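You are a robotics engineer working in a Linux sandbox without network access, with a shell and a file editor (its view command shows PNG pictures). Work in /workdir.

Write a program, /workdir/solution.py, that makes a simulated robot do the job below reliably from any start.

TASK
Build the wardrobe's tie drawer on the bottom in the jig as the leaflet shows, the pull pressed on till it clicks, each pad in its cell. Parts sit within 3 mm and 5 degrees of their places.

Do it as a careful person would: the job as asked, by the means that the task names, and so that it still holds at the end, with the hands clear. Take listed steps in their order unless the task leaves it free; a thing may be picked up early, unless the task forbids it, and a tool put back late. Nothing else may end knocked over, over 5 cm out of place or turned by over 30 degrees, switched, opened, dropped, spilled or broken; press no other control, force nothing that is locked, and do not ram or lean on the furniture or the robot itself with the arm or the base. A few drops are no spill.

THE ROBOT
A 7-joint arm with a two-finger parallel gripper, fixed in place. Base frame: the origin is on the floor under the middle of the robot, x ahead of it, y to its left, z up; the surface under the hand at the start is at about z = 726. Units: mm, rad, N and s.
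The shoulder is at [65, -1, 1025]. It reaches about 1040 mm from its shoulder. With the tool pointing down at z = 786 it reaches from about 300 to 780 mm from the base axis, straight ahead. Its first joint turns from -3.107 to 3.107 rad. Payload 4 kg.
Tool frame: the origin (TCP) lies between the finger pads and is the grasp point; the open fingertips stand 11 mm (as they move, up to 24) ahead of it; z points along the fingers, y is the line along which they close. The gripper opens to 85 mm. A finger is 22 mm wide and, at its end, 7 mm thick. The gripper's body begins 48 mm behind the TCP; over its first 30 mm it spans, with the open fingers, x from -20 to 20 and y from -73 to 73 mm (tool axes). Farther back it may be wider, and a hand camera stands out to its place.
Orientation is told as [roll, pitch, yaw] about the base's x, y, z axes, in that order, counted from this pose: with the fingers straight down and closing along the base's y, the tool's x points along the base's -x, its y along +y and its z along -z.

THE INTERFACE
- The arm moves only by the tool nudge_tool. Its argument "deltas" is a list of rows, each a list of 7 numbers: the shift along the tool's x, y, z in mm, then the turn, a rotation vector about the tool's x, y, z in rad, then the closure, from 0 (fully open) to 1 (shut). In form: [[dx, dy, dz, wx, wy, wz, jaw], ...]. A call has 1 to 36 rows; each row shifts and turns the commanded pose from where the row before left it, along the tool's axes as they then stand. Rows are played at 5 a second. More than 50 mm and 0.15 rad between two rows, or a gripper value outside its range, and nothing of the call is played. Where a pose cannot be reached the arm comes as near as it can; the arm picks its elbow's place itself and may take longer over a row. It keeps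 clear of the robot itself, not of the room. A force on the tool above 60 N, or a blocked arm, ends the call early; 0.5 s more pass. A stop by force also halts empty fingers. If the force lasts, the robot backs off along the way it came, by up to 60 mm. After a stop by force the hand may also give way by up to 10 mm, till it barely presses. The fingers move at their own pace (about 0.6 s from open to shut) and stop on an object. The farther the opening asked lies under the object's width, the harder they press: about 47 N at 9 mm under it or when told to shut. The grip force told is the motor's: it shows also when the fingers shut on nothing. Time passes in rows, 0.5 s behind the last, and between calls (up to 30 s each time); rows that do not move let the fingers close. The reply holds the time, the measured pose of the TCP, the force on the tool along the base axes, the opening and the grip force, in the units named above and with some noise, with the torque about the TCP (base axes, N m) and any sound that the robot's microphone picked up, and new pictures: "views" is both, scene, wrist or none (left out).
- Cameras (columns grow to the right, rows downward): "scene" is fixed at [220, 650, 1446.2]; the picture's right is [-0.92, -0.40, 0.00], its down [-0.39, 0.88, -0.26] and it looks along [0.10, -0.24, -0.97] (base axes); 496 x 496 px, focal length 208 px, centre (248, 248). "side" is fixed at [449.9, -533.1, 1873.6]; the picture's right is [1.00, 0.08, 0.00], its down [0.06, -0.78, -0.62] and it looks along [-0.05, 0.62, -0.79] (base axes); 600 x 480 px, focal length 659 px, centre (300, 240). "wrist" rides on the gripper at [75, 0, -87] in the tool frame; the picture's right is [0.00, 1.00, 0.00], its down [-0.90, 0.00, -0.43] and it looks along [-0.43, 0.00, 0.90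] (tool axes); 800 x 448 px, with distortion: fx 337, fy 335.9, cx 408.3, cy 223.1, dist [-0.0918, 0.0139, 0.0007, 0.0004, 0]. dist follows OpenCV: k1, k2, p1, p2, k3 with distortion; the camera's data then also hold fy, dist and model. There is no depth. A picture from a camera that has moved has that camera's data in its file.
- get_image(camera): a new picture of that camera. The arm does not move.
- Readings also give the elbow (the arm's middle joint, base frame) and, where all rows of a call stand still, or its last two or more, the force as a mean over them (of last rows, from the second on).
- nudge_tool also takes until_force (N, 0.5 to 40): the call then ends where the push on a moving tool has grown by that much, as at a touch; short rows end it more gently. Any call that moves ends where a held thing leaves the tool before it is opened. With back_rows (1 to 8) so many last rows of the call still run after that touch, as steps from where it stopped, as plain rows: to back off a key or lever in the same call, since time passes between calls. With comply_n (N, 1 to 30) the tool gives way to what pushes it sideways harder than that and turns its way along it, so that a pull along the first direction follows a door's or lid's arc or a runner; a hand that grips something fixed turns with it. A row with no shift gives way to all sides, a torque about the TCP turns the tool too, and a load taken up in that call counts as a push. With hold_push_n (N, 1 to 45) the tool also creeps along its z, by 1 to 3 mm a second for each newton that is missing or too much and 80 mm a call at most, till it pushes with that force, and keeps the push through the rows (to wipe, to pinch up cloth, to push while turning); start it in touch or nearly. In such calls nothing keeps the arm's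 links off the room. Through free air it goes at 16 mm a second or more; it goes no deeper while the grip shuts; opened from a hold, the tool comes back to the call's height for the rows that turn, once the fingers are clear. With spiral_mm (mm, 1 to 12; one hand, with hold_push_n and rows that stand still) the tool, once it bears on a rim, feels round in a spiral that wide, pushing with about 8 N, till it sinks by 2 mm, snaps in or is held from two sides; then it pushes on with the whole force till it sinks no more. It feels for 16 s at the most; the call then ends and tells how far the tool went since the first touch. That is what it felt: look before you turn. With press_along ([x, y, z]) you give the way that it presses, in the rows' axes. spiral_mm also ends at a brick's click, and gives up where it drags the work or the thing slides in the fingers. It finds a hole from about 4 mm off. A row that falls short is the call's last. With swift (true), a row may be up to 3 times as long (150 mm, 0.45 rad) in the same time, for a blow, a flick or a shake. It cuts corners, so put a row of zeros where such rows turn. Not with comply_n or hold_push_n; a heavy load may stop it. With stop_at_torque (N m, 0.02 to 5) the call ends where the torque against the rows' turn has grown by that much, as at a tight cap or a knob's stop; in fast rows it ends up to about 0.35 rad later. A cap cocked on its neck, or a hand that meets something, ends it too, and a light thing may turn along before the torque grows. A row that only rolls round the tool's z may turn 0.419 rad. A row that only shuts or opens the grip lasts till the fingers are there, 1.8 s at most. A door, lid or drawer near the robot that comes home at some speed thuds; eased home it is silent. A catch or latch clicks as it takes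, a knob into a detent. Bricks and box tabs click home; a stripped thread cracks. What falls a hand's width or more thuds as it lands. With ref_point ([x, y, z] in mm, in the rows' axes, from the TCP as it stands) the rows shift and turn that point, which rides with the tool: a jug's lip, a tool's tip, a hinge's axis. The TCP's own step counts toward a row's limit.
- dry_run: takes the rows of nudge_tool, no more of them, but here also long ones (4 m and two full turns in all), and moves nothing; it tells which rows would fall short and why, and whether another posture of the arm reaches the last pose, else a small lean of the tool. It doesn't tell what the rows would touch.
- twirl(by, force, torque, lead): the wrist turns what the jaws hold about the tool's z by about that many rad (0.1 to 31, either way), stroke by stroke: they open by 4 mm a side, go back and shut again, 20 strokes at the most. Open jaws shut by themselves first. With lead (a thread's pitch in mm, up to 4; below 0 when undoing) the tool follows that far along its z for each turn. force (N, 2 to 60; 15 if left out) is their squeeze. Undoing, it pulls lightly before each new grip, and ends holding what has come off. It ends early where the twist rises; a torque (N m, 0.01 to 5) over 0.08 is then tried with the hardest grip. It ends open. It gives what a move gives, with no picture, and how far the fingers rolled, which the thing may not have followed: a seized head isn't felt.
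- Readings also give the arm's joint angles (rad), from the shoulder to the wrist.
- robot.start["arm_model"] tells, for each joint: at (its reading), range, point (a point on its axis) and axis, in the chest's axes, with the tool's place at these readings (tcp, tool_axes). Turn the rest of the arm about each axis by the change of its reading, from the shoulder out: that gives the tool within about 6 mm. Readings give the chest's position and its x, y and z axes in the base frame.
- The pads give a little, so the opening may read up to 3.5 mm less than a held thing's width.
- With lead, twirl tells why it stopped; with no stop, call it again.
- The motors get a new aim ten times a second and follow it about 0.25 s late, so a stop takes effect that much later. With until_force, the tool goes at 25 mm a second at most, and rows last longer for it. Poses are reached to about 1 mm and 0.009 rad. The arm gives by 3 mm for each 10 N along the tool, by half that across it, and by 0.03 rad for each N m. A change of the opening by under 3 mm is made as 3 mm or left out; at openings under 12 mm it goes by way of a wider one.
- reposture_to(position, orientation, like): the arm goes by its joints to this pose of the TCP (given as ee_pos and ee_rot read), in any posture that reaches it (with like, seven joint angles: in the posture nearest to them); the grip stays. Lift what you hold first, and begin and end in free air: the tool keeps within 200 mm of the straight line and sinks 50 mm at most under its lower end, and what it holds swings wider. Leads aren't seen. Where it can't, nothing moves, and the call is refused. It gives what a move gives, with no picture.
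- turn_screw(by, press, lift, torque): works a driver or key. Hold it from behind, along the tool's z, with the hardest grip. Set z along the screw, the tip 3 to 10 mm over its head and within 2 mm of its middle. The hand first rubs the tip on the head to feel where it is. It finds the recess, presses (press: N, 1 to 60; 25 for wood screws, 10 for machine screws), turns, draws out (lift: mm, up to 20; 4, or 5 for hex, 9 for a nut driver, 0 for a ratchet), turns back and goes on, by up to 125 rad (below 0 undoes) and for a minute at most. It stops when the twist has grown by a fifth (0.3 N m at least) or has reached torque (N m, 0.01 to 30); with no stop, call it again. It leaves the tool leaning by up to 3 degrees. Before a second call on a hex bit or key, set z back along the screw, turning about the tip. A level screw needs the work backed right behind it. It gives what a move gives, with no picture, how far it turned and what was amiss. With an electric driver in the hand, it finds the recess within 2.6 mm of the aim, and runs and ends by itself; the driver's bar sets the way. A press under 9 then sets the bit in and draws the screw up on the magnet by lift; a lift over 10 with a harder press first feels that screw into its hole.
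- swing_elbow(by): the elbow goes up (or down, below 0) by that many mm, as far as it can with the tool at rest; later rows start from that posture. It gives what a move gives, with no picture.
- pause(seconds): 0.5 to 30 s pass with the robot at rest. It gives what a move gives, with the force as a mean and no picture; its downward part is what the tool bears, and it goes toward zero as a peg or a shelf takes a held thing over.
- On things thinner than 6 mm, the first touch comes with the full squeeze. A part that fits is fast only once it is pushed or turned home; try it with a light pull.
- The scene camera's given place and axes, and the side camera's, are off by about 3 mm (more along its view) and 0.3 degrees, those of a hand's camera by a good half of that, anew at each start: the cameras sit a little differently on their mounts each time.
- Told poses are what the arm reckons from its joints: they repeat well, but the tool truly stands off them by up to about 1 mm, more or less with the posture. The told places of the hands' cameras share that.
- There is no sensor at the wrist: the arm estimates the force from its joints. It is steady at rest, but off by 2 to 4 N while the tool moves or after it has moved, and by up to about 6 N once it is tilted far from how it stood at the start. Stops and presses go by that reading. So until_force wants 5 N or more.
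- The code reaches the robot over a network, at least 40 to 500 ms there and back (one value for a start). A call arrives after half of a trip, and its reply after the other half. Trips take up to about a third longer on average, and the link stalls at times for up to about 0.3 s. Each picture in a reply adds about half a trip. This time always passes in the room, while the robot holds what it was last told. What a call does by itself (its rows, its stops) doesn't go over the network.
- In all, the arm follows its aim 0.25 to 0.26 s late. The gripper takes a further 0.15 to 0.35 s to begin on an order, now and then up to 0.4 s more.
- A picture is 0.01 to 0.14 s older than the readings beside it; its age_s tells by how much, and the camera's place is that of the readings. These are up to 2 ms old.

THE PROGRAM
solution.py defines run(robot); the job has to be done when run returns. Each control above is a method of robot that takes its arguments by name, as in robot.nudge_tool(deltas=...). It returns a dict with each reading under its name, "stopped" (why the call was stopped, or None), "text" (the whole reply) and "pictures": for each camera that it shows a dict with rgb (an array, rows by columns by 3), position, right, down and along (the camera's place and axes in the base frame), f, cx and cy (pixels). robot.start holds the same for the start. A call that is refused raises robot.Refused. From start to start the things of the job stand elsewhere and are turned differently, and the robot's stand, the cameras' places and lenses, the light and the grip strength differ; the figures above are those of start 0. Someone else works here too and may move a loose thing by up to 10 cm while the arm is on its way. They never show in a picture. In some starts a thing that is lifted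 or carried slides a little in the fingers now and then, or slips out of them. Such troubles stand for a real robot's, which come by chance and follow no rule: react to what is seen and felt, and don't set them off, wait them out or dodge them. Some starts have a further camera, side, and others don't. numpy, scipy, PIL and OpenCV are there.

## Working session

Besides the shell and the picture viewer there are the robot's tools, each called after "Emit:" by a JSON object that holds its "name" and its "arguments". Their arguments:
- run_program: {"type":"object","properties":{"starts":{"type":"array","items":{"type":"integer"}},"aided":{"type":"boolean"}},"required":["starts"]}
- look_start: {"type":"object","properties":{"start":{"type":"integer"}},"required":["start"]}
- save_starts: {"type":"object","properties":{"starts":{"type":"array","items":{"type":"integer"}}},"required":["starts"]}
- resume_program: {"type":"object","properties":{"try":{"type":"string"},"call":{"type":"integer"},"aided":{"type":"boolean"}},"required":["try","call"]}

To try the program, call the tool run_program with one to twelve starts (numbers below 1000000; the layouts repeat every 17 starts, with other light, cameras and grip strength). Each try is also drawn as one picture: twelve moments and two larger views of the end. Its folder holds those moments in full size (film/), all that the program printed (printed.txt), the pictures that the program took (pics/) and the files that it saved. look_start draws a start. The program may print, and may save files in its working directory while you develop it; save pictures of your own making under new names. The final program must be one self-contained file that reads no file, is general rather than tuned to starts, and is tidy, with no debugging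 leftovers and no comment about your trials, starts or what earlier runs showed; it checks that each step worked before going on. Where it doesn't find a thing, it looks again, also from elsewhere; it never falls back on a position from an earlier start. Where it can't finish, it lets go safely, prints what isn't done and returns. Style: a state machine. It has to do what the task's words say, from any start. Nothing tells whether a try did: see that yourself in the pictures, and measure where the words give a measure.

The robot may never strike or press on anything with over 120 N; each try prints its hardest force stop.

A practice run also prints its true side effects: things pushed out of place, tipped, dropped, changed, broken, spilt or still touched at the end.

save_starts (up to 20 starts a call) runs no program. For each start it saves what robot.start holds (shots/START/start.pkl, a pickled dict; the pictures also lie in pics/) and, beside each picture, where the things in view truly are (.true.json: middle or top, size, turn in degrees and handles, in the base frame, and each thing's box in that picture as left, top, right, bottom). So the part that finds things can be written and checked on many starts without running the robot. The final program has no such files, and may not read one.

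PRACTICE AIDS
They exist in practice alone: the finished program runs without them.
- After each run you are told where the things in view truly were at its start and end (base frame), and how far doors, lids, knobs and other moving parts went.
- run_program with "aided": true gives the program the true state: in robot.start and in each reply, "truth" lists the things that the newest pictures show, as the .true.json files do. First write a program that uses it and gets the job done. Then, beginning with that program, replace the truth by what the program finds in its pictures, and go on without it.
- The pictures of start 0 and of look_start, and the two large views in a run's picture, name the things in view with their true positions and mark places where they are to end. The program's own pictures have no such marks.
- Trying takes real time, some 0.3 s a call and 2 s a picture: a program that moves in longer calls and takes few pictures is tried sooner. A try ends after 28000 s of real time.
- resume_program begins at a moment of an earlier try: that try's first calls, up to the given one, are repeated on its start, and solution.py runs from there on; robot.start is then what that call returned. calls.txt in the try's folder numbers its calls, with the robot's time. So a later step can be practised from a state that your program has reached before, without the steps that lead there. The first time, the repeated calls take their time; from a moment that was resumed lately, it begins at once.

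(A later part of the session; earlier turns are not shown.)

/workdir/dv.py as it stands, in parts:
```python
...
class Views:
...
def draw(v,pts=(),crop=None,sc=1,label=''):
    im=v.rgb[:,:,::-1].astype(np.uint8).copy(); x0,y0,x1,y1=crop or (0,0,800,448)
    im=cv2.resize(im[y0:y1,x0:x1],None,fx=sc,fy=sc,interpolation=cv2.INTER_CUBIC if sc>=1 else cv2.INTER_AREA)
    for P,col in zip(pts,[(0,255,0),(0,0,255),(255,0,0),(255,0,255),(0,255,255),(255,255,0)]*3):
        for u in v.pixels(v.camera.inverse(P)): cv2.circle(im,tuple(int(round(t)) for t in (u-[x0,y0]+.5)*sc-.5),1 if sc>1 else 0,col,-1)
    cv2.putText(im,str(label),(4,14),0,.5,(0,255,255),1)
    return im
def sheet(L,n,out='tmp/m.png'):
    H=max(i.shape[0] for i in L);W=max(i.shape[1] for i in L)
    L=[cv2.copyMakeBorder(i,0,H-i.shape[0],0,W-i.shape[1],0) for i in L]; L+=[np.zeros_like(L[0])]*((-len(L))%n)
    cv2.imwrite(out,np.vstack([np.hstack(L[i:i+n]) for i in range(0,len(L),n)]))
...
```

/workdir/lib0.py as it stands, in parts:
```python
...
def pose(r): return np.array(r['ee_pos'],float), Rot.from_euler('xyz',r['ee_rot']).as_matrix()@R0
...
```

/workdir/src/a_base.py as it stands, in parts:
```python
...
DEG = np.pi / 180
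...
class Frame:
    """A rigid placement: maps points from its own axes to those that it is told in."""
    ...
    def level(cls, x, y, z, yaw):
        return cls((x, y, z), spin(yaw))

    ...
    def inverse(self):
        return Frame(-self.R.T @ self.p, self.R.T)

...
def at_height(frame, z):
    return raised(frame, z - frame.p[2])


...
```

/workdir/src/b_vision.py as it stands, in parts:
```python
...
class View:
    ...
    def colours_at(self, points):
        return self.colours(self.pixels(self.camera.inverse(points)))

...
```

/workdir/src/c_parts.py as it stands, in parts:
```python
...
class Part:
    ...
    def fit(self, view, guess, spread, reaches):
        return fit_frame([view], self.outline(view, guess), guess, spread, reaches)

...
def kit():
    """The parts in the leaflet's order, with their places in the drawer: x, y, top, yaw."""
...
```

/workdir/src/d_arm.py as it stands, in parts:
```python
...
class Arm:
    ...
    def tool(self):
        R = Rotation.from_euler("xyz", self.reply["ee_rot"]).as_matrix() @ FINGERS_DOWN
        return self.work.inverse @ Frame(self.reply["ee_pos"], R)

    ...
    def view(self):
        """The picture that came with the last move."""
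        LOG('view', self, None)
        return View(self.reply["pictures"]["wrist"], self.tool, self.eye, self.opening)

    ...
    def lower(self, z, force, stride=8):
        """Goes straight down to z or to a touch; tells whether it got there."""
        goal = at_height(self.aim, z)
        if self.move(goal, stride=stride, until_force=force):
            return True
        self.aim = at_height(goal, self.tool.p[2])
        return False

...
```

View /workdir/tmp/m.png

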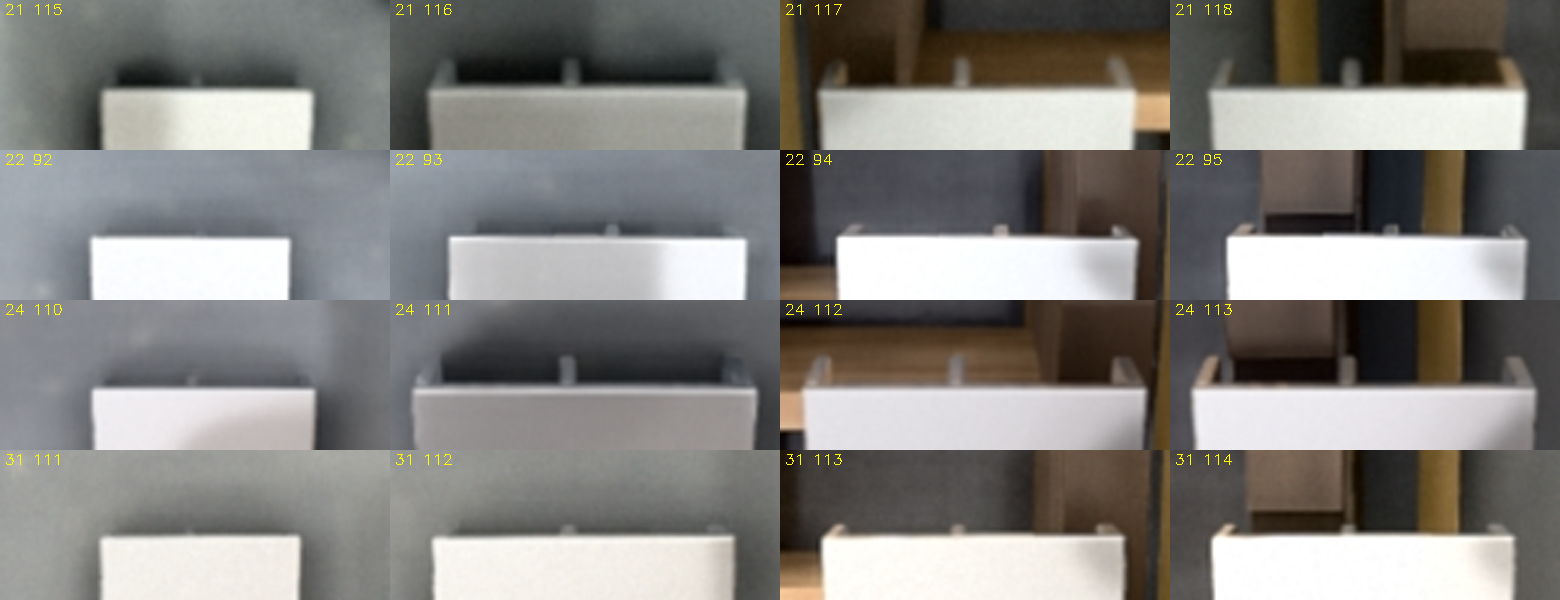

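```bash
cd /workdir; for s in 19 22 24 26; do echo == $s; awk '/## grasp pull/{f=1} f' runs/012_start$s/notes.txt | grep -E "lined|SEATED|heard|mates|F \[ *-?[0-9]+\. +-?[0-9]+\. +[1-5][0-9]\.\]" | sed 's/stopped in row.*asked/STOP/; s/until_force/uf/' | cut -c1-165 | head -27; done
```

```text
== 19
mates [[0.29, -0.18, -0.06], [0.29, -0.14, -0.06]]
lined (0.16 -0.81 3.05 | 0.14 -0.11 0.05)
  t=562.1 [  -1.4 -107.    78.5] yaw 0.7 [5.  9.9] off [-0.4  0.4  7.7] F [-0. -3. 17.] M [ 0.06 -0.2  -0.25] op 34.4 40.9  
  t=564.7 [  -1.7 -107.    77.3] yaw 0.8 [ 5.2 10. ] off [-0.7  0.4 11.9] F [-2. -6. 26.] M [-0.05 -0.28 -0.14] op 34.4 41.2   heard:snap
  t=567.8 [  -1.  -106.6   71.7] yaw 0.8 [ 5.  10.1] off [-0.   0.7 14.3] F [ 0. -8. 31.] M [-0.21 -0.06 -0.15] op 34.8 41.5  
SEATED (0.81 -0.13 -0.79 | 0.25 -0.38 0.18) False
mates [[0.29, -0.18, -0.06], [0.29, -0.14, -0.06]]
  t=575.1 [ 22.7 -90.4  97.4] yaw 0.7 [ 3.4 10. ] off [ -0.6 -10.   -0.1] F [-16. -32.  10.] M [-0.67  0.29 -1.18] op 36.4 41.7  
  t=576.0 [ 23.1 -90.5  97.3] yaw 0.8 [ 3.5 10. ] off [ 0.4 -0.1 -0.1] F [-16. -32.  10.] M [-0.65  0.3  -1.14] op 36.4 41.9  
  t=576.8 [ 23.8 -90.4  97.3] yaw 0.8 [ 3.5 10. ] off [ 1.1  0.  -0.2] F [-15. -31.  10.] M [-0.63  0.3  -1.13] op 36.4 41.8  
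== 22
mates [[0.71, -0.98, 0.02], [0.71, -0.61, 0.02]]
lined (-0.08 -0.27 2.17 | -0.11 -0.12 0.47)
  t=464.7 [   2.3 -105.2   75.8] yaw -179.0 [ 0.4 -9.7] off [ 0.6  0.9 11.6] F [-1. -6. 33.] M [ 0.17 -0.24  0.14] op 34.0 40.7  
  t=467.7 [   2.5 -105.2   67.2] yaw -179.4 [  0.3 -10.1] off [ 0.8  0.9 10.8] F [ 1. -5. 31.] M [ 0.26 -0.37 -0.  ] op 34.0 40.4  
SEATED (0.43 0.20 1.20 | -0.23 0.20 0.90) False
mates [[0.71, -0.98, 0.02], [0.71, -0.61, 0.02]]
lined (-0.12 0.77 3.10 | -0.23 -0.09 -0.10)
  t=486.6 [   1.3 -104.4   67.4] yaw -179.9 [  0.  -10.1] off [-0.4  0.7  8.1] F [-2. -2. 22.] M [ 0.02 -0.24  0.02] op 34.0 41.0  
  t=489.4 [   2.  -104.4   67. ] yaw -180.0 [  0.1 -10.2] off [ 0.3  0.7 12.7] F [ 1. -5. 37.] M [ 0.11 -0.17 -0.03] op 34.0 40.9  
  t=492.4 [   1.4 -104.5   60. ] yaw 179.9 [  0.3 -10.2] off [-0.3  0.6 12.1] F [ 1. -4. 34.] M [ 0.17 -0.13  0.15] op 33.6 40.2  
SEATED (0.36 0.62 0.39 | -0.23 -0.12 0.01) False
mates [[0.71, -0.98, 0.02], [0.71, -0.61, 0.02]]
lined (-0.14 -0.61 2.39 | -0.17 0.06 -0.07)
  t=508.4 [   1.3 -105.7   60.9] yaw -179.9 [ 0.1 -9.3] off [-0.2  0.5  7.5] F [-1. -3. 20.] M [ 0.21 -0.01  0.05] op 33.6 40.7  
  t=511.1 [   2.  -106.    59.9] yaw -179.9 [  0.5 -10.1] off [ 0.5  0.2 13.2] F [ 2. -5. 39.] M [ 0.23 -0.46  0.13] op 33.6 40.6  
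  t=514.0 [   1.4 -105.7   59.4] yaw -179.9 [ 0.8 -9.6] off [-0.1  0.5 19.3] F [ 4. -8. 57.] M [ 0.31 -0.09  0.1 ] op 34.0 40.9  
SEATED (-0.13 -0.48 -0.11 | -0.11 0.06 -0.11) False
mates [[0.71, -0.98, 0.02], [0.71, -0.61, 0.02]]
lined (0.68 0.21 1.96 | 0.00 -0.06 0.06)
  t=528.2 [   3.  -105.2   60.6] yaw 179.9 [ 0.2 -9.7] off [0.6 0.1 7.3] F [-0. -4. 22.] M [ 0.33 -0.51 -0.01] op 33.6 41.0  
  t=530.8 [   2.7 -105.3   60.1] yaw -180.0 [ 0.3 -9.1] off [ 0.3 -0.  13.2] F [ 2. -7. 39.] M [ 0.26 -0.28  0.08] op 34.0 40.5  
  t=533.8 [   2.4 -105.5   59.6] yaw 180.0 [ 0.9 -8.7] off [-0.  -0.2 19.4] F [  3. -11.  56.] M [ 0.59 -0.19  0.22] op 34.0 41.0  
SEATED (0.61 0.14 1.11 | -0.06 -2.01 -0.05) False
mates [[0.71, -0.98, 0.02], [0.71, -0.61, 0.02]]
lined (-0.87 -0.26 3.22 | -0.17 0.06 0.04)
  t=577.5 [  -1.4 -105.3   75.2] yaw 0.4 [-0.2 10. ] off [-0.7  0.8  6.7] F [-2. -2. 21.] M [-0.2  -0.34 -0.01] op 34.0 40.8   heard:snap
  t=580.1 [  -1.5 -105.9   75.2] yaw 0.3 [-0.1 10.2] off [-0.8  0.2 13.7] F [-0. -6. 41.] M [-0.27 -0.13 -0.01] op 34.0 40.4  
== 24
mates [[0.0, 0.0, 0.0], [0.0, 0.0, 0.0]]
lined (0.01 1.01 1.19 | -0.06 0.00 -1.29)
  t=600.4 [   5.2 -103.6   82. ] yaw 178.6 [0.2 0.1] off [-0.5  0.2  7.9] F [ 1. -5. 16.] M [-0.03  0.33  0.12] op 34.0 40.4  
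  t=603.0 [   4.  -104.4   73.2] yaw 179.1 [ 0.2 -0.4] off [-1.7 -0.6  5.2] F [ 2. -4. 11.] M [-0.04  0.3   0.31] op 34.0 41.6  
  t=605.8 [   4.8 -104.3   70.5] yaw 179.0 [ 0.2 -0. ] off [-0.9 -0.5 17. ] F [  2. -11.  36.] M [-0.25  0.4   0.3 ] op 34.0 40.9   heard:snap
SEATED (-0.41 0.67 -0.61 | 0.11 0.04 -0.70) False
mates [[0.0, 0.0, 0.0], [0.0, 0.0, 0.0]]
  t=611.8 [ -2.9 -86.3 100. ] yaw -178.9 [-1.3 -1.7] off [17.1 -7.7  3.9] F [ 31. -18.  11.] M [-0.3  -0.13  1.33] op 36.3 41.1  
  t=612.8 [ -7.7 -82.9  98.3] yaw -178.4 [-0.8 -1.8] off [12.3 -4.3  2.2] F [ 35. -23.  15.] M [-0.42  0.14  1.37] op 37.4 41.1  
== 26
mates [[-0.26, -0.25, -0.02], [-0.26, -0.03, -0.02]]
lined (0.03 1.27 0.41 | 0.29 -0.23 0.04)
  t=679.4 [  -5.5 -102.9   74.5] yaw 0.2 [ 0.5 -0.7] off [-0.6  1.7  7.2] F [ 1. -2. 20.] M [-0.5  -0.21 -0.13] op 33.9 38.6  
  t=682.5 [  -5.7 -103.1   73.2] yaw 0.3 [ 0.7 -0.2] off [-0.8  1.5 13.2] F [ 3. -5. 35.] M [-0.44  0.3  -0.16] op 33.9 38.7  
  t=686.0 [  -5.7 -102.8   64.5] yaw 0.2 [ 0.7 -0.2] off [-0.8  1.8 11.3] F [ 2. -3. 30.] M [-0.26 -0.12 -0.03] op 33.6 38.7  
SEATED (0.39 1.30 -9.39 | 0.29 -0.23 -0.08) False
mates [[-0.26, -0.25, -0.02], [-0.26, -0.03, -0.02]]
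lined (0.18 0.73 1.78 | -0.23 0.11 -0.08)
  t=714.5 [  -5.5 -104.    64.6] yaw 0.2 [0.4 0.1] off [-0.1 -0.2 12.5] F [ 2. -4. 30.] M [-0.16 -0.18 -0.02] op 33.6 38.6  
  t=718.2 [  -5.6 -103.8   59.6] yaw 0.3 [0.8 0.1] off [-0.2  0.  15.1] F [ 1. -5. 38.] M [-0.01 -0.38 -0.17] op 33.6 38.8  
SEATED (-0.00 0.60 -13.82 | -0.17 0.11 -0.02) False
mates [[-0.26, -0.25, -0.02], [-0.26, -0.03, -0.02]]
lined (0.02 -0.40 2.09 | -0.11 -0.00 0.04)
  t=737.2 [  -4.9 -106.2   59.9] yaw 0.3 [0.5 0.2] off [ 0.3 -1.2  5.7] F [ 1. -3. 14.] M [ 0.15 -0.12  0.19] op 35.3 38.8  
  t=740.5 [  -5.4 -101.8   57.2] yaw 0.1 [ 2.2 -0.2] off [-0.2  3.2 17.2] F [ 4. -3. 42.] M [ 0.8  -0.26 -0.11] op 38.5 36.1  
  t=744.5 [  -5.4 -105.3   59.5] yaw 0.2 [0.5 0. ] off [-0.2 -0.3  2.3] F [ 1. -1. 11.] M [ 0.17  0.11 -0.15] op 35.3 38.7  
  t=746.0 [  -5.2 -105.1   59.6] yaw 0.2 [-0.   0.1] off [ 0.  -0.1  2.4] F [ 1. -2. 17.] M [ 0.21  0.01 -0.17] op 35.3 38.7  
  t=747.2 [  -5.2 -105.1   59.6] yaw 0.2 [-0.   0.1] off [0. 0. 0.] F [ 1. -2. 17.] M [ 0.22  0.01 -0.16] op 35.3 38.5  
mates [[-0.26, -0.25, -0.02], [-0.26, -0.03, -0.02]]
lined (0.08 -0.44 2.36 | -0.29 -0.29 0.09)
  t=793.6 [   5.  -104.9   73.6] yaw -179.9 [-0.1  0.1] off [-0.   0.1  6.7] F [ 2. -3. 15.] M [-0.09  0.03 -0.02] op 33.9 38.5   heard:snap
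  t=796.9 [   4.8 -105.3   73.5] yaw -179.8 [-0.1  0.2] off [-0.2 -0.3 13.4] F [ 3. -5. 36.] M [-0.37  0.04 -0.05] op 33.9 38.3  
  t=800.4 [   4.3 -105.1   64.6] yaw -179.9 [-0.2  0.1] off [-0.7 -0.1 11. ] F [ 2. -4. 29.] M [-0.25  0.06 -0.13] op 33.6 38.6  
SEATED (-0.11 -0.30 -0.57 | -0.29 -0.04 0.17) False
mates [[-0.26, -0.25, -0.02], [-0.26, -0.03, -0.02]]
  t=806.5 [ -2.3 -99.6  91.5] yaw 180.0 [-3.4 -1.6] off [ 17.7 -21.    1.1] F [ 37. -31.  15.] M [-0.56 -0.44  0.19] op 33.9 39.1  
```

```bash
cd /workdir; cat > tmp/s5.py <<'E'
exec(open('dv.py').read().split("if __name__")[0])
L=[]
s=22
N=open(f'runs/012_start{s}/notes.txt').read().split('\n'); V=Views(f'012_start{s}')
ks=[int(N[i-2].split()[1]) for i,l in enumerate(N) if l.startswith('SEATED')][-5:]
for j in ks+[ks[0]-1]:
    L.append(draw(V[j],[],(310,20,510,170),2.5,f'{s} {j}'))
sheet(L,3)
E
python tmp/s5.py
```

```text
(no output)
```

View /workdir/tmp/m.png

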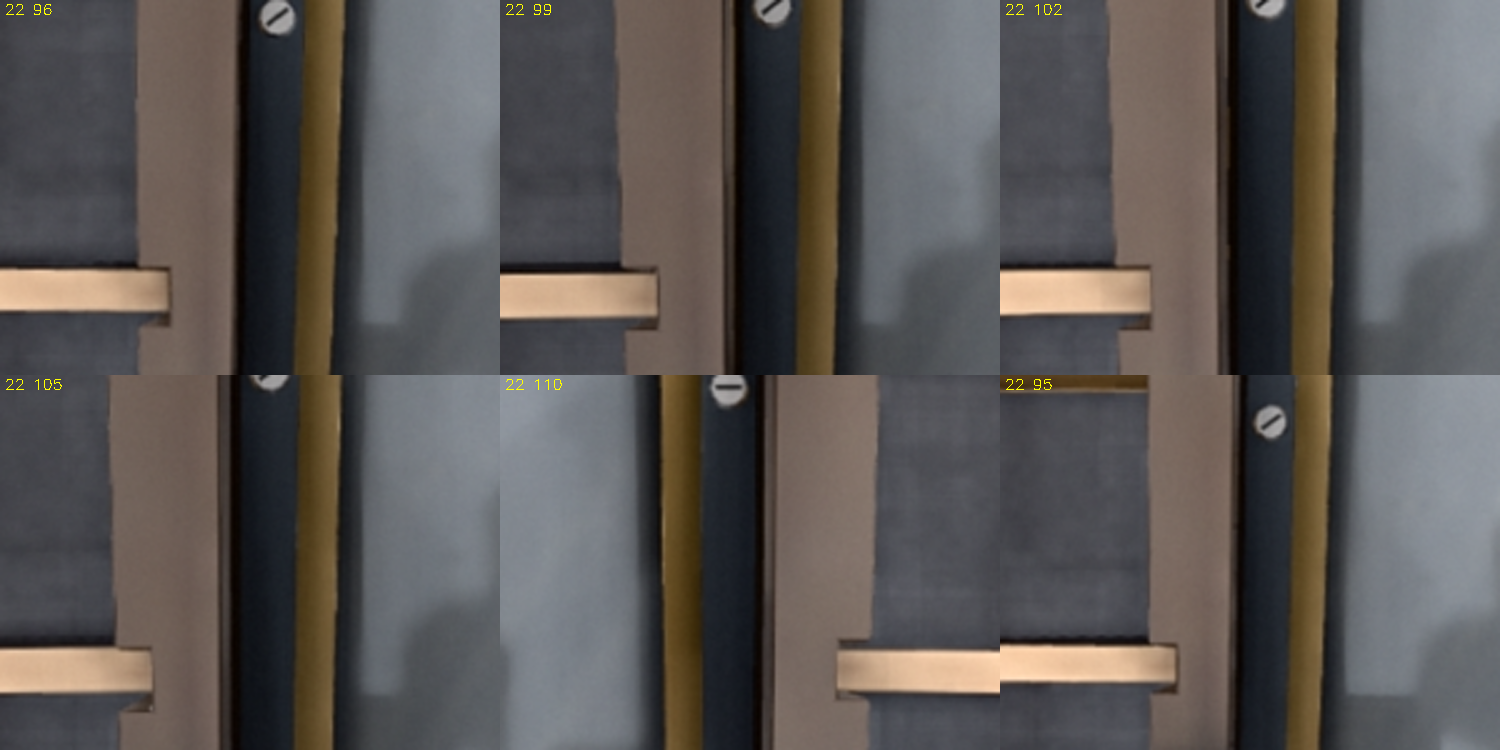

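```bash
cd /workdir; cat > tmp/s5.py <<'E'
exec(open('dv.py').read().split("if __name__")[0])
L=[]
for s in (22,26):
  N=open(f'runs/012_start{s}/notes.txt').read().split('\n'); V=Views(f'012_start{s}')
  i0=N.index('## grasp pull')
  ks=[int(N[i+2].split()[1]) for i,l in enumerate(N) if l.startswith('lined') and i>i0]
  kk=[int(N[i-2].split()[1]) for i,l in enumerate(N) if l.startswith('SEATED') and i>i0]
  print([l for l in N[i0-30:] if l.startswith(('channel','grips'))])
  for j in [ks[0],kk[0],ks[-1],kk[-1]]:
    L.append(draw(V[j],[],(330,110,490,290),2.4,f'{s} {j}'))
sheet(L,4)
E
python tmp/s5.py
```

```text
['grips [10.1, 17.1, 17.9, 24.8, 28.3] (-72.52 174.15 -10.18 | 0.00 -0.00 110.19)', 'channel 0.0126270335', 'grips [10.1, 17.1, 17.9, 24.8, 28.3] (-72.30 174.30 -9.89 | -0.00 0.00 110.02)', 'channel -0.1151421', 'grips [8.9, 15.9, 26.1, 27.1, 27.2] (-69.10 175.99 -10.23 | -0.00 -0.00 -71.59)']
['grips [20.9, 25.1, 28.0, 29.5, 30.3] (-77.92 170.34 -10.22 | 0.00 -0.00 164.63)', 'channel -0.23555373', 'grips [19.3, 23.5, 26.4, 28.6, 33.0] (-77.43 169.98 -10.36 | 0.00 0.00 -15.46)', 'channel -0.024071278', 'grips [28.5, 30.8, 35.0, 35.2, 35.6] (-78.80 167.85 -10.40 | -0.00 0.00 163.68)']
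```

View /workdir/tmp/m.png

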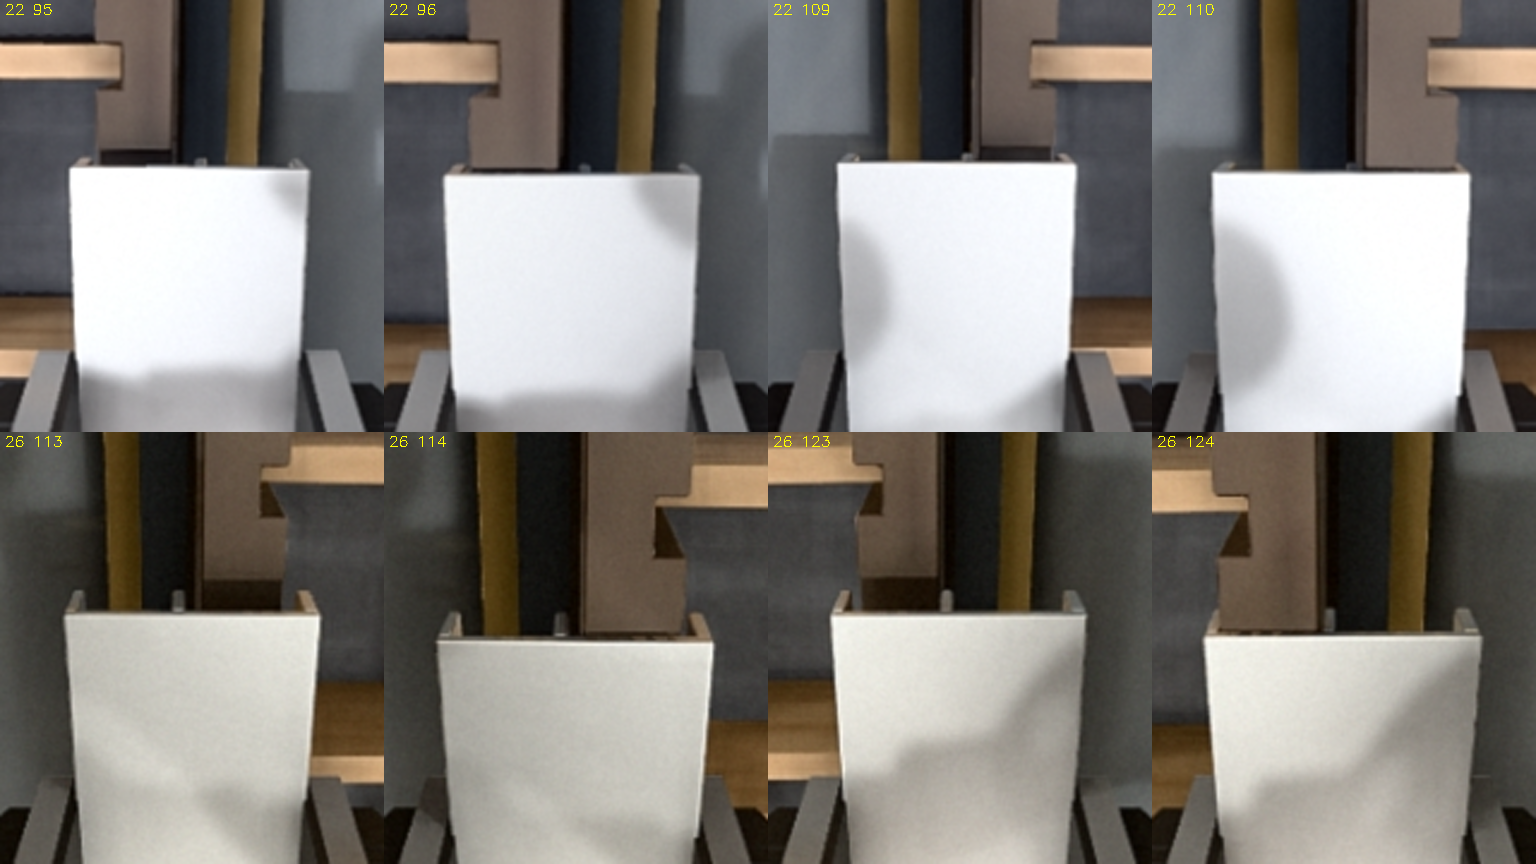

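```bash
cd /workdir; cat > tmp/s6.py <<'E'
exec(open('dv.py').read().split("if __name__")[0])
import re
pull=kit()[9]
def side(view,pose):
    end = 45 * np.sign(pose.inverse(view.camera.p)[0])
    across, down = np.meshgrid([-0.5,0,0.5], np.arange(-13, -2.9, 1.0))
    ribs = [view.colours_at(pose(np.stack([np.full(across.shape, end), across + y, down], -1))).mean((1,2)) for y in (1.6, -1.6)]
    c=(ribs[0] - ribs[1]) / (ribs[0]+ribs[1] + 20)
    return c
for s in (19,21,22,24,26,31):
    N=open(f'runs/012_start{s}/notes.txt').read().split('\n'); V=Views(f'012_start{s}')
    for i,l in enumerate(N):
        if l!='## grasp pull': continue
        k=[int(l.split()[1]) for l in N[i:] if l.startswith('  view')][0]
        v=V[k]; t=[t for t in v.truth if 'pull' in t['name']]
        if not t or abs(v.opening-34)>1.5: continue
        t=t[0]; P=v.work.inverse@Frame.level(*t['centre'][:2],t['foot_top_z'][1],t['yaw']*DEG); P=at_height(P,-10)
        P,sh=pull.fit(v,P,(2,2,.1,0,0,1),(8,5,3,2))
        for j in (k,k+1):
            w=V[j]; Q=w.tool@v.tool.inverse@P; c=side(w,Q)
            print(s,j,'camx %.0f'%Q.inverse(w.camera.p)[0],sh.round(1),(c*100).round().astype(int))
E
python tmp/s6.py; cat > tmp/s1.py <<'E'
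import glob,re,collections,numpy as np
np.set_printoptions(suppress=True,precision=1,linewidth=200)
D=collections.defaultdict(list)
for d in sorted(glob.glob('runs/012_*')):
    L=open(d+'/notes.txt').read().split('\n'); st=None; prev=None
    for l in L:
        if l.startswith('##'): prev=st; st=l.split()[1]; p=l.split()[2:]
        if l.startswith('follow') and 'None' not in l:
            v=np.array([float(x) for x in re.findall(r'-?\d+\.\d+',l)])[[0,2,4]]
            if st=='grasp': g=v
            if st=='check_grip' and prev=='grasp' and v[1]>-1.9: D[' '.join(p[-2:]) if 'div' in p[-1] else p[-1]].append(g+v)
for k,v in D.items(): v=np.array(v); print(k,len(v),v.mean(0),v.min(0),v.max(0))
E
python tmp/s1.py
```

```text
19 113 camx -59 [1.  0.9] [3 3 3 4 4 5 6 7 7 8 9]
19 114 camx -59 [1.  0.9] [ 3  6 11 15 18 20 22 24 24 24 24]
21 116 camx 80 [1.  0.7] [-19 -20 -21 -13   1  12  20  28  35  42  48]
21 117 camx 80 [1.  0.7] [-4 -1  3 10 17 23 26 26 26 26 28]
22 93 camx -61 [1.  0.8] [ 2  3  4  8 12 16 18 20 22 20 18]
22 94 camx -61 [1.  0.8] [-5 -3 -1  7 14 20 22 24 24 22 20]
22 107 camx -60 [1.  0.8] [-1  0  1  3  6 10 12 13 15 14 13]
22 108 camx -60 [1.  0.8] [ 0  1  3  7 13 19 22 23 24 23 22]
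24 111 camx 77 [1.  0.8] [ 1  2  2  8 19 27 31 34 37 40 42]
24 112 camx 77 [1.  0.8] [ 1  3  6  8 10 12 15 18 19 17 16]
26 111 camx 80 [1.  0.8] [ 1  2  1  4 14 24 30 33 35 36 39]
26 112 camx 80 [1.  0.8] [-2 -1  0  3 14 20 20 21 23 23 23]
26 121 camx 80 [1.  0.8] [ 1  1  1  4 18 27 30 34 37 41 45]
26 122 camx 80 [1.  0.8] [ 3  6  7 10 15 19 19 19 17 16 16]
31 112 camx 61 [1.  0.8] [ 0  1  1  4  8 12 15 17 19 17 15]
31 113 camx 61 [1.  0.8] [ 6  7  9 12 18 22 24 26 25 19 14]
side 24 [-0.  -0.2 -0.1] [-0.1 -0.4 -0.6] [0.1 0.  0.3]
front 13 [ 0.2 -0.2  0. ] [ 0.  -0.6 -0.2] [0.6 0.1 0.2]
back 10 [-0.  -0.2 -0. ] [-0.4 -0.5 -0.4] [0.2 0.3 0.7]
long divider 30 [-0.6  0.1  0.5] [-1.8 -1.4 -0.1] [-0.   8.6  3.2]
short divider 34 [0.1 0.5 1.2] [ 0.  -0.5  0.1] [0.4 1.7 2. ]
pull 8 [ 0.  -0.4  0.1] [-0.5 -0.8 -0.2] [0.6 0.2 0.3]
```

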